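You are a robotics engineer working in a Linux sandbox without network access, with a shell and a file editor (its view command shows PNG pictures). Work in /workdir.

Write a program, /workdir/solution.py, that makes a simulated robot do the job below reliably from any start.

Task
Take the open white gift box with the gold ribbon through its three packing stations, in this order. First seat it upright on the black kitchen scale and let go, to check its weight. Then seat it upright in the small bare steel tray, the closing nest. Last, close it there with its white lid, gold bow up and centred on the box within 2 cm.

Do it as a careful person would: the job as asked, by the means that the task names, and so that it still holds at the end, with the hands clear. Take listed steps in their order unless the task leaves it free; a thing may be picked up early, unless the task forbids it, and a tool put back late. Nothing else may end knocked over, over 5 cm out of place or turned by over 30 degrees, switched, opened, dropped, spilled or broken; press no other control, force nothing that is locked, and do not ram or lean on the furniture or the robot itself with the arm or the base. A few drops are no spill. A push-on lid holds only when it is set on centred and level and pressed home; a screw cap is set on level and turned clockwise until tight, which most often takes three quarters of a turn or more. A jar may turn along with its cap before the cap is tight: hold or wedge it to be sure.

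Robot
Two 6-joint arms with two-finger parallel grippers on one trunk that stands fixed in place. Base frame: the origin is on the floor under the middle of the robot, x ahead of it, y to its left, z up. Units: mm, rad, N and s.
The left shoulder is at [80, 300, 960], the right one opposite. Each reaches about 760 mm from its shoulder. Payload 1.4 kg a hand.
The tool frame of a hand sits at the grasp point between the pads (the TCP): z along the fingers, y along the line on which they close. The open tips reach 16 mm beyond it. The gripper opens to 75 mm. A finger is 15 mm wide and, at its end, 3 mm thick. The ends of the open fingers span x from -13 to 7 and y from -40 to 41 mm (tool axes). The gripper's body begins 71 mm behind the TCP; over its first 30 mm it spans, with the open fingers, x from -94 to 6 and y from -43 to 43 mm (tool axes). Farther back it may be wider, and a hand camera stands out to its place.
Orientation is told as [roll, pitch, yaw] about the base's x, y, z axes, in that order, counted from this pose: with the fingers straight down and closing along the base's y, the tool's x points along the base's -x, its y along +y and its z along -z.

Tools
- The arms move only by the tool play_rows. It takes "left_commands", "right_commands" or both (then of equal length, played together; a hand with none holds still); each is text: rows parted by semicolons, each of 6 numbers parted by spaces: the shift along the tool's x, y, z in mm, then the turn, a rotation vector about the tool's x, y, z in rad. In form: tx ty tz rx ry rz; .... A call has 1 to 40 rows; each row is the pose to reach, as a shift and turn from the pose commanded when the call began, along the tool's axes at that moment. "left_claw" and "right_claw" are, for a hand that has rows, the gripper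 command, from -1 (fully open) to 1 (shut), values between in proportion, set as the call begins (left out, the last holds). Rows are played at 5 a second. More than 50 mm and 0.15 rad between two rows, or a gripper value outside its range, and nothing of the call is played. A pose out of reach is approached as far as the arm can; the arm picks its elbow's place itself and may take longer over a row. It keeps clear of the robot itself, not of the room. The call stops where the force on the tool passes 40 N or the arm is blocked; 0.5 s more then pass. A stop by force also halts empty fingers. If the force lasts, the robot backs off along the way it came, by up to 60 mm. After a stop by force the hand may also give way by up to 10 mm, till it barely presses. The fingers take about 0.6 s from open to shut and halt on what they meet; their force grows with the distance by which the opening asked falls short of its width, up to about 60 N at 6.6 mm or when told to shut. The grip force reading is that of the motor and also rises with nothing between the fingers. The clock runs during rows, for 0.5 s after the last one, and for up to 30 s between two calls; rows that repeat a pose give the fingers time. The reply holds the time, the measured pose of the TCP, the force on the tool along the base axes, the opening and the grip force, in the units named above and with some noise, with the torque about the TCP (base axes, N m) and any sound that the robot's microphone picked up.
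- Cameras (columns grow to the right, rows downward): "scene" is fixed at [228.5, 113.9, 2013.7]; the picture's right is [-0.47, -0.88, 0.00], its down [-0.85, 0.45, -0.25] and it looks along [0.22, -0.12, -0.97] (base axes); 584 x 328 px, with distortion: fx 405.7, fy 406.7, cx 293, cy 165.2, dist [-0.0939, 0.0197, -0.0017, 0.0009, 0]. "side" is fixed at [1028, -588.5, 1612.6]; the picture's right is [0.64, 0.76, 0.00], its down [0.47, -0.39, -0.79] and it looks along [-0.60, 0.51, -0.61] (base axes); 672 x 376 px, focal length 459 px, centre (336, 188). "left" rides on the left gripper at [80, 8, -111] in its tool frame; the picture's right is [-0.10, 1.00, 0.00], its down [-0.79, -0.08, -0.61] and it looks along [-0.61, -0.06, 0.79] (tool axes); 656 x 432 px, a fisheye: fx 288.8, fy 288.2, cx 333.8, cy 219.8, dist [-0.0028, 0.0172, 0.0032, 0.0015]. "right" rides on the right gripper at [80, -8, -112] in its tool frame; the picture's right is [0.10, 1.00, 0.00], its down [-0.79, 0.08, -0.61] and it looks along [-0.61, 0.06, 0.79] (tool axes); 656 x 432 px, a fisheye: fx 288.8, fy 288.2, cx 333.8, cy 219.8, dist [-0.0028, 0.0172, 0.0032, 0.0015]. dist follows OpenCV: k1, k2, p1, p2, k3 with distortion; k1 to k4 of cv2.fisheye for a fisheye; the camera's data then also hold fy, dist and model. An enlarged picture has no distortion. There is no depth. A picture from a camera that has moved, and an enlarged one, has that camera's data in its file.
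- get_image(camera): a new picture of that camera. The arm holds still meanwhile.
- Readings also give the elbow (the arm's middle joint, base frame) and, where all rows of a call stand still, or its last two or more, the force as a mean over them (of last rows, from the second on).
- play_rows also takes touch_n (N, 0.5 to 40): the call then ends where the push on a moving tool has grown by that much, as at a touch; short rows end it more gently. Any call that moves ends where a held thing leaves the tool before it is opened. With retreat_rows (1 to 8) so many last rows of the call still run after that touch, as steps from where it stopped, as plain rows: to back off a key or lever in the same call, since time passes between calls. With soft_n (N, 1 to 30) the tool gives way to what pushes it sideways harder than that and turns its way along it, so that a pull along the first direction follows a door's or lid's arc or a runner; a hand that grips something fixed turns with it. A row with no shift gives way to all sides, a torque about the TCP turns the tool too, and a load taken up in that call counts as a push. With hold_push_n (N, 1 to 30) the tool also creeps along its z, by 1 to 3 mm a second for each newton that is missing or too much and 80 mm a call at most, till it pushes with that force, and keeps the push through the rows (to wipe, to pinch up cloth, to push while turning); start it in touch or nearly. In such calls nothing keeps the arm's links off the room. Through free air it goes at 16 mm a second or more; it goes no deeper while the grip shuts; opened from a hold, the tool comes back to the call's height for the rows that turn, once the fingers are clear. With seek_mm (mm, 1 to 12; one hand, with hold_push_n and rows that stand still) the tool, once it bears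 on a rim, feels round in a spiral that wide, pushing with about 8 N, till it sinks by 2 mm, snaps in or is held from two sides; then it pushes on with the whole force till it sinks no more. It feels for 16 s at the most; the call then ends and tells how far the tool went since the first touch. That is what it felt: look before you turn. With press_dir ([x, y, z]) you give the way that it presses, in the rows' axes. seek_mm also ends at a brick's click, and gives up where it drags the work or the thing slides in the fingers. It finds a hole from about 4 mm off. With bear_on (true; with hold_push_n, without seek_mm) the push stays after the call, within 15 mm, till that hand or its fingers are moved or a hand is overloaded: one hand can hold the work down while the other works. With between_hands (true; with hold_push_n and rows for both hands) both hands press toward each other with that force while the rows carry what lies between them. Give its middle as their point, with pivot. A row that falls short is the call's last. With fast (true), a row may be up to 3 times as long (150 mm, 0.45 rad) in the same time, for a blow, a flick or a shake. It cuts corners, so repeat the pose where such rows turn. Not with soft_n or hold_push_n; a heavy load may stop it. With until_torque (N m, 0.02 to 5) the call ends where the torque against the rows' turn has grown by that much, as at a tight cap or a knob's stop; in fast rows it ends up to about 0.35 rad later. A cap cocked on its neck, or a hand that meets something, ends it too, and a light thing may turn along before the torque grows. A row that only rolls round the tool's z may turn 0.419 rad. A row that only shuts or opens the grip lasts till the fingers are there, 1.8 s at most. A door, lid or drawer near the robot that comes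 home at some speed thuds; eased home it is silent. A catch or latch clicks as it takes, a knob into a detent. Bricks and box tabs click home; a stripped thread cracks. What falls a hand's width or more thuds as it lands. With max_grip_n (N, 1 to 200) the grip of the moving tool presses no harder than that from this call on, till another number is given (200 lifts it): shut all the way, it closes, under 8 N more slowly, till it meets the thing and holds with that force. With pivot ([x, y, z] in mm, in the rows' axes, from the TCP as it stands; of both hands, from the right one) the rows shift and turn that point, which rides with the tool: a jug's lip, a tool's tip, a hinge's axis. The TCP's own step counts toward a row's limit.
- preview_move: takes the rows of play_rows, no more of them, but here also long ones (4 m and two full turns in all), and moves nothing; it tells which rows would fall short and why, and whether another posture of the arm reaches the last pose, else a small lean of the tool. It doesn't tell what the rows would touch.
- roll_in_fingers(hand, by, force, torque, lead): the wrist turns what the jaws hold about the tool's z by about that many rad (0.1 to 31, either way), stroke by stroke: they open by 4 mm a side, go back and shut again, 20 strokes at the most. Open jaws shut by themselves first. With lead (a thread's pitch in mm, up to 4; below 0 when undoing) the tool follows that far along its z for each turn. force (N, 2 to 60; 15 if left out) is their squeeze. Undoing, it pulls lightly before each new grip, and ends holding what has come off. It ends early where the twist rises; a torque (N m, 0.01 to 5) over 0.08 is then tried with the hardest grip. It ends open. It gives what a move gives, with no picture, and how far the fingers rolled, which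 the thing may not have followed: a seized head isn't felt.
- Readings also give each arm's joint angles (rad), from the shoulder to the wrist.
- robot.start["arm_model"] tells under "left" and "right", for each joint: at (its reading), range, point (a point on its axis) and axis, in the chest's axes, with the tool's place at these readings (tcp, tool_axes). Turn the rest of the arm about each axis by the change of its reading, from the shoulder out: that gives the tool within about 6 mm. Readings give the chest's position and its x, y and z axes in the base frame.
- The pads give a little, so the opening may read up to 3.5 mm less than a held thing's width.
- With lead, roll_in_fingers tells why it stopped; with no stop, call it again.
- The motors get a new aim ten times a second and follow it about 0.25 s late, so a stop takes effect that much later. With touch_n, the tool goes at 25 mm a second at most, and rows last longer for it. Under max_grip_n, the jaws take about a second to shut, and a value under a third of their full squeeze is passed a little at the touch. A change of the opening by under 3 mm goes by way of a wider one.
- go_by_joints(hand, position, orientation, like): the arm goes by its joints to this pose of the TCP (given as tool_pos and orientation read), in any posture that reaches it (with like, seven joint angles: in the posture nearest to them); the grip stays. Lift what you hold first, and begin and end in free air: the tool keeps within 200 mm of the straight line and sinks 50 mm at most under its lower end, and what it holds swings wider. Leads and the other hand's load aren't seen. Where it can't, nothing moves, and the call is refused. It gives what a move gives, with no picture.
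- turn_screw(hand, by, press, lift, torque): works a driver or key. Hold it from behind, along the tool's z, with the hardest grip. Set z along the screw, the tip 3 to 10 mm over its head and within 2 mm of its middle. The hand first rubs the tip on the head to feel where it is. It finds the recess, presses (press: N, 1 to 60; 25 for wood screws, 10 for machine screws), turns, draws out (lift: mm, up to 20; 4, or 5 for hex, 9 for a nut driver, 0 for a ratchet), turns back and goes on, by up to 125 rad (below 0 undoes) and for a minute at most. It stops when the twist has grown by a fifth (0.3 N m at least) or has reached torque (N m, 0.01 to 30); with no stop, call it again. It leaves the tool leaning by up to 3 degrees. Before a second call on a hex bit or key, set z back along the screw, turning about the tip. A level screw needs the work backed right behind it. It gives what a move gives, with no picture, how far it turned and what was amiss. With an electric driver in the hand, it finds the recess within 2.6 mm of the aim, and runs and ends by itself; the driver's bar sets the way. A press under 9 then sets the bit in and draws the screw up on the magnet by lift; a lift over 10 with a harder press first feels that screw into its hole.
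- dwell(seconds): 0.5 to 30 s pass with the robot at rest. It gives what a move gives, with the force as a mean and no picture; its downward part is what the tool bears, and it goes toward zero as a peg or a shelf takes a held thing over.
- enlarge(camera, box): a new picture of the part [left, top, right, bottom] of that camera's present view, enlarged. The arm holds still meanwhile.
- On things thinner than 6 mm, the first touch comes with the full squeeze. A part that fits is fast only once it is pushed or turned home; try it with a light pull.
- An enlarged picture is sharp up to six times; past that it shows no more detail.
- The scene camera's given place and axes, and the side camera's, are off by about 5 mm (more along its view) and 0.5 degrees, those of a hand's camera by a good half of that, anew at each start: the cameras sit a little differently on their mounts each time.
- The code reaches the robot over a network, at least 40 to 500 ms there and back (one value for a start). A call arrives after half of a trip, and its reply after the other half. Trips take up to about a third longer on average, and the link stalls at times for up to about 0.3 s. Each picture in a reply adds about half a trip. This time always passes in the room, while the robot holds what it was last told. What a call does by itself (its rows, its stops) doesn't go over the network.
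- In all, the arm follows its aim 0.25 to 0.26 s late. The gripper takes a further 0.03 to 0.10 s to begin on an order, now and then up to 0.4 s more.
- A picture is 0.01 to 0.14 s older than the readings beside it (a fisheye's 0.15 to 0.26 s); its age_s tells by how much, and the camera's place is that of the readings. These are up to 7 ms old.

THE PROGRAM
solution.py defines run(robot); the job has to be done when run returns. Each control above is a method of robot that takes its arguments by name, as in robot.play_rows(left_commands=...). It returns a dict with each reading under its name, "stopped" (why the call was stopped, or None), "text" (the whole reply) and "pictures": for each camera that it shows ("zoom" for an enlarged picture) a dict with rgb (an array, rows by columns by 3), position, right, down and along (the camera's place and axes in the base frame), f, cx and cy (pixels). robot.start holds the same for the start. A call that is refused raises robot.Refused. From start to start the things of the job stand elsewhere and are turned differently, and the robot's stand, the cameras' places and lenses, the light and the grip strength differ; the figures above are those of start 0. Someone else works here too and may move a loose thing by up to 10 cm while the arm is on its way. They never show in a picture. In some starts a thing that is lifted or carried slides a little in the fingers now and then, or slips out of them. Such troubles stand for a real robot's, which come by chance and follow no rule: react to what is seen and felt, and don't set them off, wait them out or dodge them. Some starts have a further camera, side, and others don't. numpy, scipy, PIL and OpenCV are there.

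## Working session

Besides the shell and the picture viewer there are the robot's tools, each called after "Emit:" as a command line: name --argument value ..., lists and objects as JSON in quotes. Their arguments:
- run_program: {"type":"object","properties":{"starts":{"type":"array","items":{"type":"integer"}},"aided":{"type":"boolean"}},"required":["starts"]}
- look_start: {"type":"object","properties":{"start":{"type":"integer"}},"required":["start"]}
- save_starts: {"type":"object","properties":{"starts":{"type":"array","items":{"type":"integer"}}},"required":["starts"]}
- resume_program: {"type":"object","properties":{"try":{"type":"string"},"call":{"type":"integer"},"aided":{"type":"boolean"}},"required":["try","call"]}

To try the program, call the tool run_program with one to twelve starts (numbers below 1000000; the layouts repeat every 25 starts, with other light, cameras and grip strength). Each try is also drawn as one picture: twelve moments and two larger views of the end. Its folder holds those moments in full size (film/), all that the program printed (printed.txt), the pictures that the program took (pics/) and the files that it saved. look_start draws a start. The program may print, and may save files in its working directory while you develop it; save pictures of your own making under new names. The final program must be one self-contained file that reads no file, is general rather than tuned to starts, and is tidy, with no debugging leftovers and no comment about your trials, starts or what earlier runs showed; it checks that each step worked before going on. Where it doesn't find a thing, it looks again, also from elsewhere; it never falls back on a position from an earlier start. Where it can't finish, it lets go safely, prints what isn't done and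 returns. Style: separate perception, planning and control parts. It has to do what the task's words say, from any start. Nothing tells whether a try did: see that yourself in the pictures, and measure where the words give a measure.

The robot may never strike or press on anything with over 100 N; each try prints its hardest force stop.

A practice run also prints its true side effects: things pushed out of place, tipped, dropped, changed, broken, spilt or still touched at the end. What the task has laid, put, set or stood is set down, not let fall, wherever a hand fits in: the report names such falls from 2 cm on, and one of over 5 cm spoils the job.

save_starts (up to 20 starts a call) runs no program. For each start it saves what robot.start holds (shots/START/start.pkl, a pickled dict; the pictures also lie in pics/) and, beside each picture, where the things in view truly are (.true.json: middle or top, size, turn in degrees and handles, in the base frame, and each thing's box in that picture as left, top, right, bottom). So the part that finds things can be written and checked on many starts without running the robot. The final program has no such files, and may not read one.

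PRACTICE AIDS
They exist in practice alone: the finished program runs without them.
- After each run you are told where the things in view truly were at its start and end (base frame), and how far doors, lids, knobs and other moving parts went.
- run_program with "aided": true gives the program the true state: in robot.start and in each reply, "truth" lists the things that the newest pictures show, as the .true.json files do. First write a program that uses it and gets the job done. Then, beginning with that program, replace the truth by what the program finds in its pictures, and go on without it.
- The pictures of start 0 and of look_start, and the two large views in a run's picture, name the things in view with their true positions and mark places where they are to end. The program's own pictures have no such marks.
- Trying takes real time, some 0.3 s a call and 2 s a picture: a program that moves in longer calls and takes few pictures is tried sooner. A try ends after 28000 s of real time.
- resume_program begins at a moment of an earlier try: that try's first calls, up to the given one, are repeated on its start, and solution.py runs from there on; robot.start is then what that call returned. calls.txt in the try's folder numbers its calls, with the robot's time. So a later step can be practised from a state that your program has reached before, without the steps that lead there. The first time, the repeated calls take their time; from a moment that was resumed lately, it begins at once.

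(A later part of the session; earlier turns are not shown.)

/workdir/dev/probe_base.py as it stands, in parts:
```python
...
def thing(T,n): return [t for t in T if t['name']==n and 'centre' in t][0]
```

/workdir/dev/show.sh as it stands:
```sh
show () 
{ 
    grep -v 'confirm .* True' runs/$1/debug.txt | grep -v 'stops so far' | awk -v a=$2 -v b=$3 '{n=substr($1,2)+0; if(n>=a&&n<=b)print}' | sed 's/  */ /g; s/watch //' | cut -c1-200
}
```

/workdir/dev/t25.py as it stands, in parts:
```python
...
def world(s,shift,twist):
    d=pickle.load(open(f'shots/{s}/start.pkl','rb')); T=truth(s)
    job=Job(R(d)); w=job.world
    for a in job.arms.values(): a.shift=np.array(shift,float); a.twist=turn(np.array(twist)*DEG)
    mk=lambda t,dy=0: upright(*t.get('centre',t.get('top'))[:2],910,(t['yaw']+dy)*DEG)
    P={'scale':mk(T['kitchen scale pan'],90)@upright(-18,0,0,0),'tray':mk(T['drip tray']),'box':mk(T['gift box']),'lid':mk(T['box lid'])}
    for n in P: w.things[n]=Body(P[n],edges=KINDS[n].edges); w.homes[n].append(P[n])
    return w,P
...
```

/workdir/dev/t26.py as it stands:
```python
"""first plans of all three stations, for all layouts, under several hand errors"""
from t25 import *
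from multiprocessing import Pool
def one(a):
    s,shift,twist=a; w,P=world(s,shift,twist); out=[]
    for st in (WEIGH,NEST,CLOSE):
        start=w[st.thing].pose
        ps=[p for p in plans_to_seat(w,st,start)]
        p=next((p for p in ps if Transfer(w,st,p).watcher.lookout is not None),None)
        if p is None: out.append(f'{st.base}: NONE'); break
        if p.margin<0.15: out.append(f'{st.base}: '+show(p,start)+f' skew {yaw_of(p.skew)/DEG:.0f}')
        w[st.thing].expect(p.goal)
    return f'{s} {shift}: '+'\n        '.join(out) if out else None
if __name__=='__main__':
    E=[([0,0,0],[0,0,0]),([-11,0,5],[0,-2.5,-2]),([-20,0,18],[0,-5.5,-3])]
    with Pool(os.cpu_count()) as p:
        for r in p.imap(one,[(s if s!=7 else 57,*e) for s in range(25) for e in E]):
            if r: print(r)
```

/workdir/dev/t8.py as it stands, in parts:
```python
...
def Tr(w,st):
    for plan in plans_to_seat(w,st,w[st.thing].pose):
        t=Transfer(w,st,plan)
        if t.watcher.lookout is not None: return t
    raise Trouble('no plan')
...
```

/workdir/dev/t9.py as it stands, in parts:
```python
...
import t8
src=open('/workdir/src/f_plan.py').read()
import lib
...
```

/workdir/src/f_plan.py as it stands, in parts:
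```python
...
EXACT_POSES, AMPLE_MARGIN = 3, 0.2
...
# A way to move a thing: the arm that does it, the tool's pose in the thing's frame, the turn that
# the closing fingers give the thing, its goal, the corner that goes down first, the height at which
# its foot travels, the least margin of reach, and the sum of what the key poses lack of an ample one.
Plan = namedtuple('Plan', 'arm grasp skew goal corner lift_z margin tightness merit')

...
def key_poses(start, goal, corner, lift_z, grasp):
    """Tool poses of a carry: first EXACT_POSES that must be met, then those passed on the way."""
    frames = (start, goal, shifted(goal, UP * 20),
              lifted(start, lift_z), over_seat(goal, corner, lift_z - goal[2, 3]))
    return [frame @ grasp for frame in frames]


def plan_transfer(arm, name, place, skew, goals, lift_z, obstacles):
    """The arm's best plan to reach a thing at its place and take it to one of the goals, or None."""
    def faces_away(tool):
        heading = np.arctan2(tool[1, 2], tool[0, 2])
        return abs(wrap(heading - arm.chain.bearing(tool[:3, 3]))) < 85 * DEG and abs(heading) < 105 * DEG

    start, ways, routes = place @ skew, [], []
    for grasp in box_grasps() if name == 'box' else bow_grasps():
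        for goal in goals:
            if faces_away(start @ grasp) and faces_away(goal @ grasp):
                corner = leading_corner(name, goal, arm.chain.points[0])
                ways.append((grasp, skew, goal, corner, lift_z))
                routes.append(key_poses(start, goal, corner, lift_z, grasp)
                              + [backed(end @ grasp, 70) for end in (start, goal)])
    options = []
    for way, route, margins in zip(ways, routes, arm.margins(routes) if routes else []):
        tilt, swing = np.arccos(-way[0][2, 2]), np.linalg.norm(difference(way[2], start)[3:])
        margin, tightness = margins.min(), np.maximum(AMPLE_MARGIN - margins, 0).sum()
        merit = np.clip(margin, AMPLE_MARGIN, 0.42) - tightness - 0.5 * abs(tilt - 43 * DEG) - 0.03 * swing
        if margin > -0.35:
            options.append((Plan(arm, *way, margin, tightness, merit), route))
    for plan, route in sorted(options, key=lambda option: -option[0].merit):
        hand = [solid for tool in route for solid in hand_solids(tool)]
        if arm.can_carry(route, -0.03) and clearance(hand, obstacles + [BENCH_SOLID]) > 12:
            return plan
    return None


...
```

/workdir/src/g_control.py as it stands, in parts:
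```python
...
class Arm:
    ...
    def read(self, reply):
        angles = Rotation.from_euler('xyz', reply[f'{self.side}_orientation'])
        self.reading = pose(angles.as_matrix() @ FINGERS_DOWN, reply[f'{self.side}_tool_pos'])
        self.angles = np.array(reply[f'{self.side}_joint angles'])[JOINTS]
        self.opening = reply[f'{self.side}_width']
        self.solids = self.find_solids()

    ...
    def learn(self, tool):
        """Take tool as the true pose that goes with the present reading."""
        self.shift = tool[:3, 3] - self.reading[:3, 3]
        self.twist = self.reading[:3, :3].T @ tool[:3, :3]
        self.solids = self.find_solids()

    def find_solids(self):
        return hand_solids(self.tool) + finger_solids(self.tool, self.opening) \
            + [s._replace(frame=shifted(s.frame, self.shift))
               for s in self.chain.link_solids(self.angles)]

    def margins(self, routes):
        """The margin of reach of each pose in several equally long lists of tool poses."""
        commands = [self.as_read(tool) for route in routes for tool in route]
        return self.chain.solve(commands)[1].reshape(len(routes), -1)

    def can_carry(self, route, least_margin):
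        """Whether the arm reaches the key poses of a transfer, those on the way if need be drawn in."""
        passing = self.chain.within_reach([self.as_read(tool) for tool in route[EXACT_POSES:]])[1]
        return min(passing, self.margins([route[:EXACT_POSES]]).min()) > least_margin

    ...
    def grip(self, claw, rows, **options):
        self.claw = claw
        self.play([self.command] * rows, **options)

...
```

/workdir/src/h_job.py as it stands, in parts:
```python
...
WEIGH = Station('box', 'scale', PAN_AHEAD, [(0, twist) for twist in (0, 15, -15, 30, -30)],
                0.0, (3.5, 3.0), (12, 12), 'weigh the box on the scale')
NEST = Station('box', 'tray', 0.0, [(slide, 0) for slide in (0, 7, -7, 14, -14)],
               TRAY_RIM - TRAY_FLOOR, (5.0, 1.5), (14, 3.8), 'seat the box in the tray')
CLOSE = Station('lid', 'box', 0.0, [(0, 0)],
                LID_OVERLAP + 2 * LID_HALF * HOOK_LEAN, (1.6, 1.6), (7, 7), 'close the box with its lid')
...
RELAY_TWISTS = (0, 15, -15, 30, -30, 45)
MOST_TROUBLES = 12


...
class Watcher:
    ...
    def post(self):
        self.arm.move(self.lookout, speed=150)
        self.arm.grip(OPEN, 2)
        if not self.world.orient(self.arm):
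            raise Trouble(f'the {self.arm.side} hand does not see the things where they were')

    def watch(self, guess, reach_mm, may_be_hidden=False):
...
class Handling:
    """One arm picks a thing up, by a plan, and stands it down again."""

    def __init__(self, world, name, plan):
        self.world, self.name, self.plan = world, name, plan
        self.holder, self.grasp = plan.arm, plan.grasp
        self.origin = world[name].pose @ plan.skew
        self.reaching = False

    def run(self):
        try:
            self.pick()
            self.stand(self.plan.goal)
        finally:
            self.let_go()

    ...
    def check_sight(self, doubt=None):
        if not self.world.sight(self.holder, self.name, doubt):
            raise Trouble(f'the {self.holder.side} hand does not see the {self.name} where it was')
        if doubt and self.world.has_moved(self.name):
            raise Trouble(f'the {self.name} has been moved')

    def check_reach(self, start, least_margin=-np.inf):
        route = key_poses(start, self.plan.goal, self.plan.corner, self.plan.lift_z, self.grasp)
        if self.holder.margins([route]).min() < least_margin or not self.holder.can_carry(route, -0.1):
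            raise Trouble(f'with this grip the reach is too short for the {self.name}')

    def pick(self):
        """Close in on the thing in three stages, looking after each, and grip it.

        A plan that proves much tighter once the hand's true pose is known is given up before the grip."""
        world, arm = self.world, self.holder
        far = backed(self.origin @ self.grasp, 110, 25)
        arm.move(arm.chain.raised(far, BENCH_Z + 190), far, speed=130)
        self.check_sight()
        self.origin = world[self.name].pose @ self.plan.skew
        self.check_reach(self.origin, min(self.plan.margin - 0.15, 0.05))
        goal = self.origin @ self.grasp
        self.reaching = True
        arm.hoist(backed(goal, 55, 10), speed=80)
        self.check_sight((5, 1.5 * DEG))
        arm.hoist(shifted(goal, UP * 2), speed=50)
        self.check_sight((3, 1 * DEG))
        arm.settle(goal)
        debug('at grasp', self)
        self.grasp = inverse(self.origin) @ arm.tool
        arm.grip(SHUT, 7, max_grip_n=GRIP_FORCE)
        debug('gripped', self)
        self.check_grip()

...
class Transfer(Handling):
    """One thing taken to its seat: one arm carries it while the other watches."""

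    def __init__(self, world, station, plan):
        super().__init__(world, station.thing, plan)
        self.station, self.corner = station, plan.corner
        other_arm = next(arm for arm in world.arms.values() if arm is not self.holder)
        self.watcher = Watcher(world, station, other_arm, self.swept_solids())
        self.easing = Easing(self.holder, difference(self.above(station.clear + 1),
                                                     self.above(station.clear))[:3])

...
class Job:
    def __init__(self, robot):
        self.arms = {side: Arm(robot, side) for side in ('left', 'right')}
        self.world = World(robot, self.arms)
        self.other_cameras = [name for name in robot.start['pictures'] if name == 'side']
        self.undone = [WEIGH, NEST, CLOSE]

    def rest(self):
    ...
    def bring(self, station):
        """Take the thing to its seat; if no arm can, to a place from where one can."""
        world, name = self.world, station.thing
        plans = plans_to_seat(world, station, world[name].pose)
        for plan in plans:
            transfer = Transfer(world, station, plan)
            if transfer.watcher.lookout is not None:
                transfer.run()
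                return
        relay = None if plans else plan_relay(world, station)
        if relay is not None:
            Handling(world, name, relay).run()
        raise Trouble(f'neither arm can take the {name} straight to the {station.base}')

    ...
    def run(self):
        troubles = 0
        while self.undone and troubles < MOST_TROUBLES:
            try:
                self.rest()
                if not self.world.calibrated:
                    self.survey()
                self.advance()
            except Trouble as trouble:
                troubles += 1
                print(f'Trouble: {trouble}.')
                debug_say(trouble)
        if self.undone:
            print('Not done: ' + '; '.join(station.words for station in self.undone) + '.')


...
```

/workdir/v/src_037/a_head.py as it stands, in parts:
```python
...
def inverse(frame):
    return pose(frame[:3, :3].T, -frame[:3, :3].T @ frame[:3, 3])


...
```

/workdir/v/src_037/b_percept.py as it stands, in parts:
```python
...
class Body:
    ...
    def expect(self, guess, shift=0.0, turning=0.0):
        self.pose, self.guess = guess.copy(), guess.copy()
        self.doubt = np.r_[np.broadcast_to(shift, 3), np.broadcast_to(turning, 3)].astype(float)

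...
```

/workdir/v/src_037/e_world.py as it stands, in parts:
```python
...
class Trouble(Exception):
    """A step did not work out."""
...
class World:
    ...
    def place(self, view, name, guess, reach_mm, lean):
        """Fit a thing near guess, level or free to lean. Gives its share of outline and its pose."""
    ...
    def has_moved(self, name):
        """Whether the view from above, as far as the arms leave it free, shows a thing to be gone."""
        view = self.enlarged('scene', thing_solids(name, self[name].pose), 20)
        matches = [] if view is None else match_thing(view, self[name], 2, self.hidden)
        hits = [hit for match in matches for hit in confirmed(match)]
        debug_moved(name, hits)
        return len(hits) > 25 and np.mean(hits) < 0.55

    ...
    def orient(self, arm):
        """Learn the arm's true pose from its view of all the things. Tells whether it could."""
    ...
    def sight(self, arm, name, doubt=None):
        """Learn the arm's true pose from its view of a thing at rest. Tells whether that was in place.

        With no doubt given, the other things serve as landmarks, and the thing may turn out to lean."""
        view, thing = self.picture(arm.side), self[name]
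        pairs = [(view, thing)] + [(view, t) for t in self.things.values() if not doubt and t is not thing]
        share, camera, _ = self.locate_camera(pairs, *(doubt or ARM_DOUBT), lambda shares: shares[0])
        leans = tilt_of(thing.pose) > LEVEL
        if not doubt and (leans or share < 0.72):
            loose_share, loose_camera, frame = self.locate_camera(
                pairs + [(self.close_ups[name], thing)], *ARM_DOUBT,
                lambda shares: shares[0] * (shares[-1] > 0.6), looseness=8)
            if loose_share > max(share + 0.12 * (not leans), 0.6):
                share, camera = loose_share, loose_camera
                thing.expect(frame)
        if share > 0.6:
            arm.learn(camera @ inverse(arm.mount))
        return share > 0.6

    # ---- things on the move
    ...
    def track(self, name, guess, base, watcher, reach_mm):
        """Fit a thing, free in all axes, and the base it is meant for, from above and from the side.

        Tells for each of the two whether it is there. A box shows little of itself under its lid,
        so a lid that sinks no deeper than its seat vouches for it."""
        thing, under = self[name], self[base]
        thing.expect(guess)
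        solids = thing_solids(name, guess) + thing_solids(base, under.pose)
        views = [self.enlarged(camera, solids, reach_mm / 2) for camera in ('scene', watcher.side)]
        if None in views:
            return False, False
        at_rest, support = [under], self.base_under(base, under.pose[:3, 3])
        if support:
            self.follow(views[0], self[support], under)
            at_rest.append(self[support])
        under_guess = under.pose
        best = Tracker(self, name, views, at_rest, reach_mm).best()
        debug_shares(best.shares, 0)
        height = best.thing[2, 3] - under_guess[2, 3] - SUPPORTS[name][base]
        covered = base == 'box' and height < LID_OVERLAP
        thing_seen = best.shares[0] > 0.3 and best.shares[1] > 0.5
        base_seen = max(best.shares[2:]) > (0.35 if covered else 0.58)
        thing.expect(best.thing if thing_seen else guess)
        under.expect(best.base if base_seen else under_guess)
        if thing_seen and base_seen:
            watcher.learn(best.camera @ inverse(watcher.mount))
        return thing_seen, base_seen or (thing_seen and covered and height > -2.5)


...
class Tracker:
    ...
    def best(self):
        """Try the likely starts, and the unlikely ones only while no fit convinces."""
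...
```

```bash
cd /workdir; python3 - <<'E'
def sub(p,*pairs):
    s=open(p).read()
    for a,b in pairs:
        assert s.count(a)==1,(p,a,s.count(a)); s=s.replace(a,b)
    open(p,'w').write(s)
sub('src/e_world.py',
('''        if share > 0.6:
            arm.learn(camera @ inverse(arm.mount))
        return share > 0.6
''','''        seen = share > (0.5 if doubt else 0.6)
        if seen:
            arm.learn(camera @ inverse(arm.mount))
        return seen
'''),
('''        so a lid that sinks no deeper than its seat vouches for it."""
''','''        so a lid that sinks no deeper than its seat vouches for it. Scale and tray show mirrored
        edges from the side, so it takes the view from above to give them a new place."""
'''),
('''        thing.expect(best.thing if thing_seen else guess)
        under.expect(best.base if base_seen else under_guess)
        if thing_seen and base_seen:
''','''        base_placed = base_seen if base == 'box' else best.shares[2] > 0.58
        thing.expect(best.thing if thing_seen else guess)
        under.expect(best.base if base_placed else under_guess)
        if thing_seen and base_placed:
'''))
sub('src/g_control.py',
('''    def find_solids(self):
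''','''    def unlearn(self):
        """Drop a correction that may stem from a thing out of its place."""
        self.learn(self.reading)

    def find_solids(self):
'''))
sub('src/f_plan.py',
('''# the closing fingers give the thing, its goal, the corner that goes down first, the height at which
# its foot travels, the least margin of reach, and the sum of what the key poses lack of an ample one.
''','''# the closing fingers give the thing, its goal, the corner that goes down first, the height at which
# its foot travels, and the least margin and the tightness of the arm's reach.
'''),
('''def plan_transfer(''','''def tightness_of(margins):
    """The sum of what the margins of reach lack of an ample one."""
    return np.maximum(AMPLE_MARGIN - margins, 0).sum()


def plan_transfer('''),
("margins.min(), np.maximum(AMPLE_MARGIN - margins, 0).sum()","margins.min(), tightness_of(margins)"))
sub('src/h_job.py',
("MOST_TROUBLES = 12\n","MOST_TROUBLES, CHOOSY_TROUBLES = 14, 4\n"),
('''        if not self.world.orient(self.arm):
''','''        if not self.world.orient(self.arm):
            self.arm.unlearn()
'''),
('''    """One arm picks a thing up, by a plan, and stands it down again."""

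    def __init__(self, world, name, plan):
        self.world, self.name, self.plan = world, name, plan
''','''    """One arm picks a thing up, by a plan, and stands it down again.

    If choosy, it gives up before the grip where the hand's true pose makes the plan tighter."""

    def __init__(self, world, name, plan, choosy=False):
        self.world, self.name, self.plan, self.choosy = world, name, plan, choosy
'''),
('''        if not self.world.sight(self.holder, self.name, doubt):
            raise Trouble(f'the {self.holder.side} hand does not see the {self.name} where it was')
        if doubt and self.world.has_moved(self.name):
            raise Trouble(f'the {self.name} has been moved')

    def check_reach(self, start, least_margin=-np.inf):
        route = key_poses(start, self.plan.goal, self.plan.corner, self.plan.lift_z, self.grasp)
        if self.holder.margins([route]).min() < least_margin or not self.holder.can_carry(route, -0.1):
            raise Trouble(f'with this grip the reach is too short for the {self.name}')

    def pick(self):
        """Close in on the thing in three stages, looking after each, and grip it.

        A plan that proves much tighter once the hand's true pose is known is given up before the grip."""
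''','''        if not self.world.sight(self.holder, self.name, doubt) or doubt and self.world.has_moved(self.name):
            self.holder.unlearn()
            raise Trouble(f'the {self.name} is not seen where it was')

    def check_reach(self, start, choosy=False):
        route = key_poses(start, self.plan.goal, self.plan.corner, self.plan.lift_z, self.grasp)
        tighter = tightness_of(self.holder.margins([route])) > self.plan.tightness + 0.1
        if choosy and tighter or not self.holder.can_carry(route, -0.1):
            raise Trouble(f'with this grip the reach is too short for the {self.name}')

    def pick(self):
        """Close in on the thing in three stages, looking after each, and grip it."""
'''),
("self.check_reach(self.origin, min(self.plan.margin - 0.15, 0.05))","self.check_reach(self.origin, self.choosy)"),
('''    def __init__(self, world, station, plan):
        super().__init__(world, station.thing, plan)
''','''    def __init__(self, world, station, plan, choosy):
        super().__init__(world, station.thing, plan, choosy)
'''),
("        self.undone = [WEIGH, NEST, CLOSE]\n","        self.undone, self.troubles = [WEIGH, NEST, CLOSE], 0\n"),
("transfer = Transfer(world, station, plan)\n","transfer = Transfer(world, station, plan, choosy=self.troubles < CHOOSY_TROUBLES)\n"),
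('''        troubles = 0
        while self.undone and troubles < MOST_TROUBLES:''','''        while self.undone and self.troubles < MOST_TROUBLES:'''),
("                troubles += 1\n","                self.troubles += 1\n"))
for p in ('dev/t24.py','dev/t26.py','dev/t8.py'):
    s=open(p).read().replace('Transfer(w,st,plan)','Transfer(w,st,plan,False)').replace('Transfer(w,st,p)','Transfer(w,st,p,False)'); open(p,'w').write(s)
E
dev/build.sh
```

```text
1947 solution.py
```

Emit:
run_program --starts '[346,439,386,311,421,446,489,461]'

```text
start 346: the program ran to its end; ended at 265 s after 169 calls; force stops 0; side effects: none; picture: runs/041_start346/film.png
truly, at the start (base frame, mm): gift box middle [642.0, 352.0, 958.0], turned -16.0 degrees; kitchen scale pan top [578.0, 100.0, 928.0], turned -90.0 degrees; drip tray top [538.0, -90.0, 912.0], turned 169.0 degrees; box lid middle [511.0, -299.0, 936.0], turned 49.0 degrees; kitchen scale tare button middle [474.0, 45.0, 929.0], slid to -0.0 (shut 0.0, open 2.0); drip tray middle [539.0, -87.0, 915.0], turned 169.0 degrees; kitchen scale middle [560.0, 100.0, 919.0], turned -90.0 degrees; label drawer middle [587.0, 130.0, 829.0], slid to 0.0 (shut 0.0, open 300.0); tool drawer middle [587.0, -630.0, 829.0], slid to 0.0 (shut 0.0, open 300.0); thermometer key middle [700.0, 512.0, 924.0], slid to -0.0 (shut 0.0, open 2.0)
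truly, at the end (base frame, mm): gift box middle [543.0, -86.0, 962.0], turned -11.0 degrees; kitchen scale pan top [578.0, 100.0, 928.0], turned -90.0 degrees; drip tray top [539.0, -90.0, 912.0], turned 169.0 degrees; box lid middle [544.0, -86.0, 1011.0], turned -11.0 degrees
truly, parts that move: kitchen scale tare button slides from 0 (shut) to 2 (open) mm: -0 at the start, -0 to -0 on the way, -0 at the end; label drawer slides from 0 (shut) to 300 (open) mm: 0 at the start, 0 to 0 on the way, 0 at the end; tool drawer slides from 0 (shut) to 300 (open) mm: 0 at the start, 0 to 0 on the way, 0 at the end; thermometer key slides from 0 (shut) to 2 (open) mm: -0 at the start, -0 to -0 on the way, -0 at the end; dial turns from 0 (shut) to 355 (open) degrees: 0 at the start, 0 to 0 on the way, 0 at the end

start 439: the program ran to its end; ended at 230 s after 162 calls; force stops 0; side effects: none; picture: runs/041_start439/film.png
truly, at the start (base frame, mm): gift box middle [524.0, 152.0, 958.0], turned -44.0 degrees; kitchen scale pan top [628.0, -50.0, 928.0], turned -90.0 degrees; drip tray top [563.0, -274.0, 912.0], turned -12.0 degrees; box lid middle [565.0, -485.0, 936.0], turned 16.0 degrees; drip tray middle [562.0, -277.0, 915.0], turned -12.0 degrees; kitchen scale tare button middle [524.0, -105.0, 929.0], slid to -0.0 (shut 0.0, open 2.0); probe thermometer middle [750.0, 460.0, 917.0], turned -90.0 degrees; kitchen scale middle [610.0, -50.0, 919.0], turned -90.0 degrees; label drawer middle [637.0, -20.0, 829.0], slid to 0.0 (shut 0.0, open 300.0); wick drawer middle [637.0, 670.0, 829.0], slid to 0.0 (shut 0.0, open 300.0)
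truly, at the end (base frame, mm): gift box middle [570.0, -278.0, 962.0], turned -103.0 degrees; kitchen scale pan top [628.0, -50.0, 928.0], turned -90.0 degrees; drip tray top [563.0, -274.0, 912.0], turned -12.0 degrees; box lid middle [571.0, -278.0, 1011.0], turned -13.0 degrees; drip tray middle [562.0, -277.0, 915.0], turned -12.0 degrees
truly, parts that move: kitchen scale tare button slides from 0 (shut) to 2 (open) mm: -0 at the start, -0 to -0 on the way, -0 at the end; label drawer slides from 0 (shut) to 300 (open) mm: 0 at the start, 0 to 0 on the way, 0 at the end; wick drawer slides from 0 (shut) to 300 (open) mm: 0 at the start, 0 to 0 on the way, 0 at the end; thermometer key slides from 0 (shut) to 2 (open) mm: -0 at the start, -0 to -0 on the way, -0 at the end; tool drawer slides from 0 (shut) to 300 (open) mm: 0 at the start, 0 to 0 on the way, 0 at the end
Trouble: with this grip the reach is too short for the box.

start 386: the program ran to its end; ended at 256 s after 215 calls; force stops 0; side effects: none; picture: runs/041_start386/film.png
truly, at the start (base frame, mm): gift box middle [565.0, 399.0, 958.0], turned -23.0 degrees; kitchen scale pan top [628.0, 150.0, 928.0], turned -90.0 degrees; drip tray top [587.0, -68.0, 912.0], turned -177.0 degrees; box lid middle [604.0, -253.0, 936.0], turned -52.0 degrees; kitchen scale tare button middle [524.0, 95.0, 929.0], slid to -0.0 (shut 0.0, open 2.0); kitchen scale middle [610.0, 150.0, 919.0], turned -90.0 degrees; label drawer middle [637.0, 180.0, 829.0], slid to 0.0 (shut 0.0, open 300.0); drip tray middle [587.0, -65.0, 915.0], turned -177.0 degrees; tool drawer middle [637.0, -580.0, 829.0], slid to 0.0 (shut 0.0, open 300.0)
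truly, at the end (base frame, mm): gift box middle [590.0, -66.0, 962.0], turned -87.0 degrees; kitchen scale pan top [628.0, 150.0, 928.0], turned -90.0 degrees; drip tray top [587.0, -69.0, 912.0], turned -177.0 degrees; box lid middle [591.0, -66.0, 1011.0], turned 3.0 degrees
truly, parts that move: kitchen scale tare button slides from 0 (shut) to 2 (open) mm: -0 at the start, -0 to -0 on the way, -0 at the end; label drawer slides from 0 (shut) to 300 (open) mm: 0 at the start, 0 to 0 on the way, 0 at the end; tool drawer slides from 0 (shut) to 300 (open) mm: 0 at the start, 0 to 0 on the way, 0 at the end; thermometer key slides from 0 (shut) to 2 (open) mm: -0 at the start, -0 to -0 on the way, -0 at the end
Trouble: with this grip the reach is too short for the box.
Trouble: the box is not seen where it was.

start 311: the program ran to its end; ended at 232 s after 150 calls; force stops 0; side effects: none; picture: runs/041_start311/film.png
truly, at the start (base frame, mm): gift box middle [565.0, 399.0, 958.0], turned -23.0 degrees; kitchen scale pan top [628.0, 150.0, 928.0], turned -90.0 degrees; drip tray top [587.0, -68.0, 912.0], turned -177.0 degrees; box lid middle [604.0, -253.0, 936.0], turned -52.0 degrees; kitchen scale tare button middle [524.0, 95.0, 929.0], slid to -0.0 (shut 0.0, open 2.0); kitchen scale middle [610.0, 150.0, 919.0], turned -90.0 degrees; label drawer middle [637.0, 180.0, 829.0], slid to 0.0 (shut 0.0, open 300.0); drip tray middle [587.0, -65.0, 915.0], turned -177.0 degrees; tool drawer middle [637.0, -580.0, 829.0], slid to 0.0 (shut 0.0, open 300.0)
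truly, at the end (base frame, mm): gift box middle [577.0, -66.0, 962.0], turned -87.0 degrees; kitchen scale pan top [628.0, 150.0, 928.0], turned -90.0 degrees; drip tray top [587.0, -68.0, 912.0], turned -177.0 degrees; box lid middle [577.0, -67.0, 1011.0], turned 3.0 degrees
truly, parts that move: kitchen scale tare button slides from 0 (shut) to 2 (open) mm: -0 at the start, -0 to -0 on the way, -0 at the end; label drawer slides from 0 (shut) to 300 (open) mm: 0 at the start, 0 to 0 on the way, 0 at the end; tool drawer slides from 0 (shut) to 300 (open) mm: 0 at the start, 0 to 0 on the way, 0 at the end; thermometer key slides from 0 (shut) to 2 (open) mm: -0 at the start, -0 to -0 on the way, -0 at the end

start 421: the program ran to its end; ended at 207 s after 151 calls; force stops 0; side effects: none; picture: runs/041_start421/film.png
truly, at the start (base frame, mm): gift box middle [642.0, 352.0, 958.0], turned -16.0 degrees; kitchen scale pan top [578.0, 100.0, 928.0], turned -90.0 degrees; drip tray top [538.0, -90.0, 912.0], turned 169.0 degrees; box lid middle [511.0, -299.0, 936.0], turned 49.0 degrees; kitchen scale tare button middle [474.0, 45.0, 929.0], slid to -0.0 (shut 0.0, open 2.0); drip tray middle [539.0, -87.0, 915.0], turned 169.0 degrees; kitchen scale middle [560.0, 100.0, 919.0], turned -90.0 degrees; label drawer middle [587.0, 130.0, 829.0], slid to 0.0 (shut 0.0, open 300.0); tool drawer middle [587.0, -630.0, 829.0], slid to 0.0 (shut 0.0, open 300.0); thermometer key middle [700.0, 512.0, 924.0], slid to -0.0 (shut 0.0, open 2.0)
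truly, at the end (base frame, mm): gift box middle [543.0, -86.0, 962.0], turned -11.0 degrees; kitchen scale pan top [578.0, 100.0, 928.0], turned -90.0 degrees; drip tray top [538.0, -90.0, 912.0], turned 169.0 degrees; box lid middle [543.0, -86.0, 1011.0], turned -11.0 degrees
truly, parts that move: kitchen scale tare button slides from 0 (shut) to 2 (open) mm: -0 at the start, -0 to -0 on the way, -0 at the end; label drawer slides from 0 (shut) to 300 (open) mm: 0 at the start, 0 to 0 on the way, 0 at the end; tool drawer slides from 0 (shut) to 300 (open) mm: 0 at the start, 0 to 0 on the way, 0 at the end; thermometer key slides from 0 (shut) to 2 (open) mm: -0 at the start, -0 to -0 on the way, -0 at the end; dial turns from 0 (shut) to 355 (open) degrees: 0 at the start, 0 to 0 on the way, 0 at the end

start 446: the program ran to its end; ended at 238 s after 196 calls; force stops 0; side effects: none; picture: runs/041_start446/film.png
truly, at the start (base frame, mm): gift box middle [642.0, 352.0, 958.0], turned -16.0 degrees; kitchen scale pan top [578.0, 100.0, 928.0], turned -90.0 degrees; drip tray top [538.0, -90.0, 912.0], turned 169.0 degrees; box lid middle [511.0, -299.0, 936.0], turned 49.0 degrees; kitchen scale tare button middle [474.0, 45.0, 929.0], slid to -0.0 (shut 0.0, open 2.0); drip tray middle [539.0, -87.0, 915.0], turned 169.0 degrees; kitchen scale middle [560.0, 100.0, 919.0], turned -90.0 degrees; label drawer middle [587.0, 130.0, 829.0], slid to 0.0 (shut 0.0, open 300.0); tool drawer middle [587.0, -630.0, 829.0], slid to 0.0 (shut 0.0, open 300.0); thermometer key middle [700.0, 512.0, 924.0], slid to -0.0 (shut 0.0, open 2.0)
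truly, at the end (base frame, mm): gift box middle [544.0, -90.0, 962.0], turned -11.0 degrees; kitchen scale pan top [578.0, 100.0, 928.0], turned -90.0 degrees; drip tray top [538.0, -90.0, 912.0], turned 169.0 degrees; box lid middle [544.0, -90.0, 1011.0], turned -11.0 degrees
truly, parts that move: kitchen scale tare button slides from 0 (shut) to 2 (open) mm: -0 at the start, -0 to -0 on the way, -0 at the end; label drawer slides from 0 (shut) to 300 (open) mm: 0 at the start, 0 to 0 on the way, 0 at the end; tool drawer slides from 0 (shut) to 300 (open) mm: 0 at the start, 0 to 0 on the way, 0 at the end; thermometer key slides from 0 (shut) to 2 (open) mm: -0 at the start, -0 to -0 on the way, -0 at the end; dial turns from 0 (shut) to 355 (open) degrees: 0 at the start, 0 to 0 on the way, 0 at the end

start 489: the program ran to its end; ended at 193 s after 157 calls; force stops 0; side effects: none; picture: runs/041_start489/film.png
truly, at the start (base frame, mm): gift box middle [524.0, 152.0, 958.0], turned -44.0 degrees; kitchen scale pan top [628.0, -50.0, 928.0], turned -90.0 degrees; drip tray top [563.0, -274.0, 912.0], turned -12.0 degrees; box lid middle [565.0, -485.0, 936.0], turned 16.0 degrees; drip tray middle [562.0, -277.0, 915.0], turned -12.0 degrees; kitchen scale tare button middle [524.0, -105.0, 929.0], slid to -0.0 (shut 0.0, open 2.0); probe thermometer middle [750.0, 460.0, 917.0], turned -90.0 degrees; kitchen scale middle [610.0, -50.0, 919.0], turned -90.0 degrees; label drawer middle [637.0, -20.0, 829.0], slid to 0.0 (shut 0.0, open 300.0); wick drawer middle [637.0, 670.0, 829.0], slid to 0.0 (shut 0.0, open 300.0)
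truly, at the end (base frame, mm): gift box middle [570.0, -277.0, 962.0], turned -103.0 degrees; kitchen scale pan top [628.0, -50.0, 928.0], turned -90.0 degrees; drip tray top [563.0, -274.0, 912.0], turned -12.0 degrees; box lid middle [571.0, -277.0, 1011.0], turned -13.0 degrees; drip tray middle [562.0, -277.0, 915.0], turned -12.0 degrees
truly, parts that move: kitchen scale tare button slides from 0 (shut) to 2 (open) mm: -0 at the start, -0 to -0 on the way, -0 at the end; label drawer slides from 0 (shut) to 300 (open) mm: 0 at the start, 0 to 0 on the way, 0 at the end; wick drawer slides from 0 (shut) to 300 (open) mm: 0 at the start, 0 to 0 on the way, 0 at the end; thermometer key slides from 0 (shut) to 2 (open) mm: -0 at the start, -0 to -0 on the way, -0 at the end; tool drawer slides from 0 (shut) to 300 (open) mm: 0 at the start, 0 to 0 on the way, 0 at the end

start 461: the program ran to its end; ended at 218 s after 163 calls; force stops 0; side effects: none; picture: runs/041_start461/film.png
truly, at the start (base frame, mm): gift box middle [565.0, 399.0, 958.0], turned -23.0 degrees; kitchen scale pan top [628.0, 150.0, 928.0], turned -90.0 degrees; drip tray top [587.0, -68.0, 912.0], turned -177.0 degrees; box lid middle [604.0, -253.0, 936.0], turned -52.0 degrees; kitchen scale tare button middle [524.0, 95.0, 929.0], slid to -0.0 (shut 0.0, open 2.0); kitchen scale middle [610.0, 150.0, 919.0], turned -90.0 degrees; label drawer middle [637.0, 180.0, 829.0], slid to 0.0 (shut 0.0, open 300.0); drip tray middle [587.0, -65.0, 915.0], turned -177.0 degrees; tool drawer middle [637.0, -580.0, 829.0], slid to 0.0 (shut 0.0, open 300.0)
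truly, at the end (base frame, mm): gift box middle [577.0, -64.0, 962.0], turned -87.0 degrees; kitchen scale pan top [628.0, 150.0, 928.0], turned -90.0 degrees; drip tray top [587.0, -68.0, 912.0], turned -177.0 degrees; box lid middle [578.0, -64.0, 1011.0], turned 3.0 degrees
truly, parts that move: kitchen scale tare button slides from 0 (shut) to 2 (open) mm: -0 at the start, -0 to -0 on the way, -0 at the end; label drawer slides from 0 (shut) to 300 (open) mm: 0 at the start, 0 to 0 on the way, 0 at the end; tool drawer slides from 0 (shut) to 300 (open) mm: 0 at the start, 0 to 0 on the way, 0 at the end; thermometer key slides from 0 (shut) to 2 (open) mm: -0 at the start, -0 to -0 on the way, -0 at the end
```

```bash
cd /workdir; . dev/show.sh; echo 386; show 041_start386 55 175 | grep -v 'moved? .* 1.0\|at grasp\|orient' | sed 's/| T None //; s/x0//' | cut -c1-150; echo 446;  show 041_start446 25 200 | grep -v 'moved?\|sight\|at grasp\|orient' | sed 's/| T None //; s/x0//' | cut -c1-150; cat dev/assemble.py; cat dev/z_exp.py
```

```text
386
[60] done box [631.1 152.4 927.6] y-0.6 l[ 0.1 -0. ] off [3.5 1.8] h -0.4 [0.98 0.97 0.75 0.98] | lag [2.3 0. 1.2] w 74.7 g [ 7. 69. 63.] 47.7
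[70] sight left box True tries 1 [1. 0.3 1. 0.62] shift [-8.7 -2.6 19.3] twist [ 1.6 -4.8 -3.5]
[70] reach box [0.32 0.27 0.19 0.17 0.06] plan margin 0.19
[72] TROUBLE with this grip the reach is too short for the box ['bring', 'run', 'pick', '_reach1', 'check_reach']
[82] sight left box True tries 1 [0.94 0.22 1. 0.59] shift [-1.5 0.4 23.4] twist [ 0.6 -5.5 -1.8]
[82] reach box [0.75 0.44 0.36 0.58 0.23] plan margin 0.18
[84] sight left box True tries 9 [0.75] shift [-1.7 -5.3 21.4] twist [ 0.9 -6.6 -2.1]
[85] moved? box 113 0.0
[88] TROUBLE the box is not seen where it was ['bring', 'run', 'pick', 'check_sight']
[90] confirm box False 0.42 fits 11 [634.2 156.6 928. ] y-0.3 l[0. 0.]
[100] sight left box True tries 3 [0.92 0.2 0.98 0.33] shift [-7.9 1.1 27.3] twist [ 0.5 -5.5 -2. ]
[100] reach box [0.98 0.32 0.24 0.81 0.11] plan margin 0.27
[102] sight left box True tries 1 [0.92] shift [-6.6 -2.2 22.5] twist [ 0.5 -5.6 -1.8]
[105] sight left box True tries 1 [0.95] shift [-6.9 -0.6 22.8] twist [ 0.7 -6.2 -2. ]
[108] gripped box [601.7 156.8 928. ] y-0.3 l[ 0. -0.] off [ 27.8 218.3] h 14.0 | lag [-2.1 -0.9 1.2] w 2.6 g [-1. 64. 78.] 60.1
[112] box [599.8 158.6 970.4] y-0.4 l[0.8 1.4] off [ 26.4 220.7] h 56.4 [1. 0.94 0.91 0.96] | lag [-2.3 -0.4 -8.5] w 2.6 g [ 2. 64. 80.] 60.5
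[112] reach box [0.65 0.29 0.21 0.78 0.08] plan margin 0.27
[116] box [573.7 -59.4 937.9] y1.7 l[-0.5 2.4] off [11.5 1.7] h 23.9 [0.96 0.95 0.84 0.93] | lag [-3.1 3.7 -7.5] w 2.6 g [ 6. 66. 88.] 61.4
[119] box [583.5 -59.3 926.9] y2.5 l[0. 0.6] off [1.3 1. ] h 12.9 [0.98 0.9 0.7 0.92] | lag [ -2.7 4.6 -15.2] w 2.6 g [ 6. 66. 87.] 61.5
[122] box [586.7 -62.5 922.9] y2.4 l[-0.4 -0.4] off [2.3 2.7] h 8.9 [0.96 0.9 0.75 0.91] | lag [ -1.6 2.6 -11.5] w 2.6 g [ 6. 66. 86.] 61.3
[125] box [588.6 -64.7 919.2] y2.3 l[-1.5 -1.5] off [4.1 4.9] h 5.2 [0.95 0.96 0.65 0.99] | lag [ 0.5 0.2 -3.5] w 2.6 g [ 6. 66. 85.] 61.3
[128] box [584.3 -61.2 923.3] y2.3 l[-0.5 -0.4] off [0.2 1.1] h 9.3 [0.96 0.91 0.7 0.93] | lag [ -2.2 2.4 -13. ] w 2.6 g [ 6. 66. 86.] 61.3
[131] box [583.6 -59.8 931.3] y2.4 l[0. 0.2] off [1. 0.5] h 17.3 [0.98 0.93 0.72 0.92] | lag [ -3.7 4. -10.8] w 2.6 g [ 6. 66. 87.] 61.3
[134] box [587.1 -62. 922.7] y2.6 l[-0.4 -0.6] off [2.7 2.2] h 8.7 [0.95 0.89 0.72 0.92] | lag [-2.3 2.9 -6.2] w 2.6 g [ 6. 66. 86.] 61.3
[137] box [591.2 -66.7 919.2] y2.4 l[-1.8 -1.6] off [6.6 6.9] h 5.2 [0.98 0.97 0.72 0.99] | lag [ 2.5 -0.7 1.5] w 2.6 g [ 6. 67. 86.] 61.3
[141] box [584.9 -61.3 931.9] y2.6 l[-0.4 -0.1] off [0.6 1.4] h 17.9 [0.96 0.91 0.75 0.92] | lag [ -2. 2. -11.3] w 2.6 g [ 6. 66. 87.] 61.3
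[144] box [585.1 -60.4 932. ] y2.4 l[ 0.1 -0. ] off [0.6 0.2] h 18.0 [0.98 0.91 0.68 0.93] | lag [-2.8 3.6 -9.9] w 2.6 g [ 6. 66. 87.] 61.4
[147] box [587. -63.6 919.8] y2.4 l[-0.3 -0.5] off [2.3 3.7] h 5.8 [0.98 0.97 0.62 0.99] | lag [-0.6 1.9 -8.3] w 2.6 g [ 6. 67. 86.] 61.4
[150] box [589. -66.2 919.2] y2.5 l[-1.6 -1.3] off [4.2 6.4] h 5.2 [0.96 0.97 0.65 1. ] | lag [ 1.9 -1.3 -0.6] w 2.6 g [ 6. 67. 86.] 61.3
[154] box [583.2 -61.3 935.6] y2.6 l[-0.4 0. ] off [1.4 1.2] h 21.6 [0.97 0.93 0.78 0.92] | lag [-1.8 1.5 -9.5] w 2.6 g [ 7. 67. 86.] 61.4
[157] box [585.1 -57.7 932.7] y2.6 l[ 0.2 -0.1] off [0.9 2.7] h 18.7 [0.98 0.9 0.72 0.93] | lag [-2.1 4.4 -6.3] w 2.6 g [ 7. 65. 89.] 61.7
[160] box [589.5 -62.4 938.3] y2.6 l[-0.6 -1. ] off [5.1 2.4] h 24.3 [0.97 0.93 0.75 0.93] | lag [-0.7 3.5 -4.3] w 2.6 g [ 6. 66. 87.] 61.4
[163] box [582.8 -58.7 917.4] y2.4 l[0.7 0.7] off [1.8 1.6] h 3.4 [0.95 0.95 0.75 0.92] | lag [ -3.2 4.7 -17.4] w 2.6 g [ 6. 66. 87.] 61.3
[166] box [586.9 -61.8 914.1] y2.5 l[-0.2 -0.6] off [2.2 1.3] h 0.1 [0.98 0.93 0.8 0.92] | lag [ -1.5 3.4 -14.1] w 2.6 g [ 6. 66. 86.] 61.3
[173] done box [586.9 -61.3 913.3] y2.2 l[ 0.2 -0.2] off [2. 1.] h -0.7 [0.99 0.93 0.86 0.92] | lag [ 1. -0.2 -1.6] w 75.1 g [ 6. 66. 86.] 61.3
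446
[29] gripped box [635.4 350.7 910. ] y74.5 l[ 0. -0.] off [ 85.5 271.4] h -18.0 | lag [-1.8 1.3 2.3] w 2.3 g [-65. 1. 71.] 55.2
[32] box [633.6 354.5 959.3] y75.1 l[-0.3 1.2] off [ 81.7 273.9] h 31.3 [0.98 0.86 0.95 0.98] | lag [-2.6 1.3 -6.6] w 2.3 g [-68. -1. 71.] 55.7
[32] reach box [0.66 0.56 0.46 0.71 0.39] plan margin 0.38
[36] box [574.2 108.6 937.5] y88.9 l[2.8 0.5] off [ 3.8 11. ] h 9.5 [1. 0.96 0.98 0.96] | lag [ 0.1 -1.5 -10.4] w 2.3 g [-74. 1. 87.] 54.7
[39] box [571.1 102.3 938.1] y90.3 l[0.5 0.4] off [0.9 3.7] h 10.1 [1. 0.96 0.97 0.96] | lag [ -0.2 0.1 -15.2] w 2.3 g [-75. 1. 87.] 54.7
[42] box [570.4 101.1 936.2] y90.2 l[0.2 0.4] off [1.6 2.3] h 8.2 [1. 0.96 0.94 0.96] | lag [ -0.9 1.2 -13.3] w 2.3 g [-75. 1. 86.] 54.7
[45] box [573. 97.4 928.1] y90.4 l[-0.1 -0.8] off [1.5 1.8] h 0.1 [1. 0.96 0.97 0.96] | lag [-0.4 0.2 -8.4] w 2.3 g [-75. 1. 86.] 54.7
[52] done box [572.1 97.8 927.6] y90.5 l[ 0.1 -0.1] off [0.6 1.9] h -0.4 [1. 0.98 0.92 0.96] | lag [ 0.5 -0.6 -1.2] w 74.9 g [-75. 1. 86.] 54.7
[62] reach box [1.16 0.7 0.61 0.96 0.46] plan margin 0.41
[75] gripped box [572.2 97.6 928. ] y90.6 l[0. 0.] off [ 19. 202.7] h 14.0 | lag [ 1. -0.1 -1.3] w 2.3 g [65. -0. 69.] 54.7
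[79] box [568.2 104.6 973. ] y90.5 l[0.8 0.8] off [ 15.6 209.1] h 59.0 [1. 0.94 1. 0.94] | lag [ -1.9 0.1 -11. ] w 2.3 g [58. -1. 70.] 54.6
[79] reach box [0.83 0.64 0.55 0.96 0.4 ] plan margin 0.41
[83] box [529.7 -77.2 936.9] y78.6 l[2.7 1.8] off [ 5.6 10.4] h 22.9 [0.93 0.95 0.95 0.97] | lag [ -0.7 3. -11.5] w 2.3 g [55. -1. 72.] 55.1
[86] box [531.6 -86.7 931.2] y79.2 l[0.3 0.3] off [1.2 0.5] h 17.2 [0.93 0.95 1. 0.97] | lag [ -1.7 3.3 -14.7] w 2.3 g [55. 0. 72.] 55.3
[89] box [533.3 -88. 922.4] y79.8 l[-0.1 -0.1] off [1.8 1.5] h 8.4 [0.93 0.95 1. 0.94] | lag [ -0.9 2.3 -10.2] w 2.3 g [55. -0. 71.] 55.3
[92] box [538.1 -93. 920.8] y79.6 l[-2.1 -1.7] off [6.6 5.6] h 6.8 [0.96 0.95 0.87 0.95] | lag [ 1.4 -0.4 -0.5] w 2.3 g [55. 1. 71.] 55.2
[96] box [532.9 -88.8 935. ] y79.7 l[-0.8 -0.4] off [1.6 2.6] h 21.0 [0.94 0.96 1. 0.92] | lag [ -1.2 2.3 -11.7] w 2.3 g [56. 0. 71.] 55.4
[99] box [532.7 -85.8 938.7] y79.5 l[-0.3 -0.2] off [0.7 1.2] h 24.7 [0.92 0.95 1. 0.92] | lag [-1.5 3.7 -6. ] w 2.3 g [55. 0. 71.] 55.5
[102] box [532.3 -87.6 934.3] y79.3 l[-0. -0.5] off [0.5 1.2] h 20.3 [0.95 0.96 1. 0.92] | lag [-2. 2.2 -5. ] w 2.3 g [55. 0. 71.] 55.5
[105] box [532.4 -90.3 921. ] y79.0 l[-0.8 -0.7] off [0.8 3.9] h 7.0 [0.94 1. 1. 0.93] | lag [-1.3 1.8 -1.7] w 2.3 g [57. -1. 71.] 55.4
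[108] box [535. -93.4 920.7] y79.0 l[-1.9 -1.2] off [3.9 6.3] h 6.7 [0.92 0.94 1. 0.92] | lag [ 0.3 -2.5 7.5] w 2.3 g [58. -1. 70.] 55.4
[112] box [529.2 -87.9 930.3] y79.2 l[-0.3 0.4] off [2.7 2. ] h 16.3 [0.92 0.94 1. 0.93] | lag [-3.3 0.9 -5.8] w 2.3 g [58. -1. 71.] 55.5
[115] box [535. -83.8 936.4] y79.4 l[-0.1 -0.2] off [2.6 3.5] h 22.4 [0.93 0.96 1. 0.94] | lag [-1.1 3.2 -4.1] w 2.3 g [55. 0. 71.] 55.6
[118] box [533.4 -86.3 931.3] y79.3 l[-0.2 -0.2] off [1.4 0.7] h 17.3 [0.93 0.95 1. 0.94] | lag [-0.8 3.6 -4.9] w 2.3 g [55. 0. 71.] 55.6
[121] box [532.8 -89.3 921.1] y79.2 l[-0.6 -0.5] off [0.9 2.7] h 7.1 [0.92 0.98 1. 0.89] | lag [-1.2 1.8 -1.6] w 2.3 g [55. 0. 71.] 55.6
[124] box [534.9 -92.4 920.9] y79.1 l[-1.6 -1. ] off [3.7 5.3] h 6.9 [0.93 0.93 1. 0.92] | lag [ 0.5 -1.7 8.6] w 2.3 g [55. 0. 70.] 55.4
[128] box [528.2 -86.1 929.2] y79.2 l[0.2 0.6] off [3.9 0.4] h 15.2 [0.93 0.95 1. 0.93] | lag [-4.3 2.4 -8.9] w 2.3 g [55. 0. 70.] 55.5
[131] box [530.6 -85.4 924.5] y79.1 l[0.2 0.4] off [2. 0.9] h 10.5 [0.93 0.95 1. 0.94] | lag [ -2.2 3.4 -10.9] w 2.3 g [55. -0. 71.] 55.7
[134] box [536.4 -92. 921. ] y79.2 l[-1.6 -1.2] off [5.1 4.7] h 7.0 [0.93 0.96 1. 0.93] | lag [-0.3 0.1 0.2] w 2.3 g [55. 1. 71.] 55.5
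[138] box [531.8 -87.9 933. ] y79.4 l[-0.4 0. ] off [0.4 1.6] h 19.0 [0.92 0.95 1. 0.94] | lag [ -2.9 3.5 -11.9] w 2.3 g [56. -0. 70.] 55.6
[141] box [532.3 -87.2 933.2] y79.0 l[-0.2 -0.1] off [0.4 0.8] h 19.2 [0.93 0.95 1. 0.94] | lag [-1.5 2.1 -4.3] w 2.3 g [55. 0. 71.] 55.6
[144] box [531.9 -87.1 915.7] y79.1 l[-0.3 -0.2] off [0.3 0.8] h 1.7 [0.93 0.98 1. 0.82] | lag [-1.8 1.9 -6. ] w 2.3 g [55. -0. 71.] 55.5
[147] box [533.2 -87.4 915.9] y79.3 l[-0.4 -0.5] off [1.2 0.8] h 1.9 [0.92 0.98 1. 0.93] | lag [-2. 1.2 0.1] w 2.3 g [55. 0. 70.] 55.4
[154] done box [532.9 -87. 914.1] y79.3 l[0.5 0.1] off [0.7 0.2] h 0.1 [0.92 0.98 1. 0.84] | lag [-2. -0.7 -1.7] w 74.6 g [55. 0. 70.] 55.4
[164] reach lid [0.67 0.82 0.7 0.24 0.85] plan margin 0.26
[172] gripped lid [ 504.3 -298.7 910. ] y48.6 l[-0. 0.] off [300.8 98. ] h -75.0 | lag [2.5 0.2 5. ] w 16.4 g [-4. -0. 44.] 55.3
[175] lid [ 501.2 -298.3 1058.5] y49.6 l[-2.2 0.5] off [280.7 117.6] h 73.5 [0.89 0.86 0.96 0.96] | lag [-2.6 0.2 1.1] w 16.4 g [-5. -0. 42.] 57.3
[175] reach lid [0.26 0.95 0.84 0.3 0.99] plan margin 0.26
[179] lid [ 513.2 -97.1 1057. ] y-9.9 l[ 4.3 -6.5] off [8.4 4.1] h 72.0 [0.94 0.79 0.92 0.97] | lag [-2.6 -1.8 3.1] w 16.4 g [-4. -3. 41.] 55.1
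[182] lid [ 522.6 -93.9 1035. ] y-10.7 l[ 3.6 -4.7] off [1.7 0.8] h 50.0 [0.94 0.88 0.94 0.94] | lag [-2.2 -1.2 3.5] w 16.4 g [-4. -3. 41.] 55.3
[185] lid [535.6 -86.2 996.2] y-10.2 l[ 1.6 -2. ] off [1.3 0.3] h 11.2 [0.77 0.91 0.22 0.77] | lag [-1.9 -0.8 1.9] w 16.4 g [-4. -3. 41.] 55.4
[188] lid [538.6 -83.9 986.6] y-10.4 l[-0. 0.] off [1.7 1.6] h 1.6 [0.84 0.94 0. 0.73] | lag [ 1.6 -1.4 8.7] w 16.4 g [-4. -5. 42.] 55.7
[195] done lid [538. -89.9 986.6] y-10.7 l[-0.7 0.1] off [1.8 1.6] h 1.6 [0.82 0.91 0.65 0.77] | lag [-1.2 0.8 -2.9] w 74.9 g [-4. -5. 42.] 55.7
[196] real time 666
import glob, re, sys
clean = sys.argv[1:] == ['clean']
text = '\n\n\n'.join(open(p).read().strip('\n') for p in sorted(glob.glob('src/[a-y]_*.py'))) + '\n'
if clean:
    text = re.sub(r'(?m)^\s*?debug\w*\(.*\)\n', '', text) if False else ''.join(l for l in text.splitlines(True) if not re.match(r'\s*debug\w*\(', l))
else:
    text += open('dev/z_debug.py').read()
open('solution.py', 'w').write(text)

# ---- experiment: lid descents
_HOOK = [4 * DEG, 2.5, 30.5, 0.75]
def over_seat(seat, corner, height):
    lean, push, h_push, slope = _HOOK
    share = ramp(height, 6, 24)
    drift = min(slope * max(height - h_push, 0), 14) - push
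    return seat @ pose(turn(np.cross(UP, corner) * lean * share), corner * drift * share + UP * height)
_VARIANTS = {'old': (4, 3.0, 24, 0.5), 'a': (4, 2.5, 30.5, 0.75), 'b': (5, 2.5, 31.5, 0.62), 'c': (3, 2.5, 29.5, 0.9), 'd': (5, 4.0, 31.5, 0.8), 'e': (4, 4.0, 30, 0.9), 'f': (2.2, 1.5, 28.5, 0.9)}
_set_down0 = Transfer.set_down
def _set_down1(self):
    if self.station is not CLOSE: return _set_down0(self)
    out = {}
    for rep in range(3):
        for key, (lean, push, h_push, slope) in _VARIANTS.items():
            _HOOK[:] = lean * DEG, push, h_push, slope
            self.station = CLOSE._replace(clear=26 + 139 * lean * DEG)
            c = self.station.clear
            self.easing.line = difference(self.above(c + 1), self.above(c))[:3]
            try:
                self.easing.go(self.above(c + HOVER_GAP) @ self.grasp); self.watch_held(8)
                self.align()
                before, off = self.height(), self.deviation()[0]
                heights = np.linspace(before, 12, int((before - 12) / 3) + 2)[1:]
                self.holder.follow([self.above(h) @ self.grasp for h in heights])
                try: self.watch_held(6)
                except Trouble: pass
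                t = _STATE['truth']['box lid']['centre'][2] - 1011
                _say('TRIAL', key, 'OK ' if t < 18 else 'BLK', 'h', t, 'off', off.round(1), 'box', _STATE['truth']['gift box']['centre'], _STATE['truth']['gift box']['tilt'])
                out.setdefault(key, []).append(int(t < 18))
            except Trouble as e:
                _say('TRIAL', key, 'ERR', e)
            self.holder.rise(c + HOVER_GAP + 4 - self.height())
            try: self.watch_held(14)
            except Trouble as e: _say('after rise', e)
    print(out)
    raise SystemError('experiment over')
Transfer.set_down = _set_down1
```

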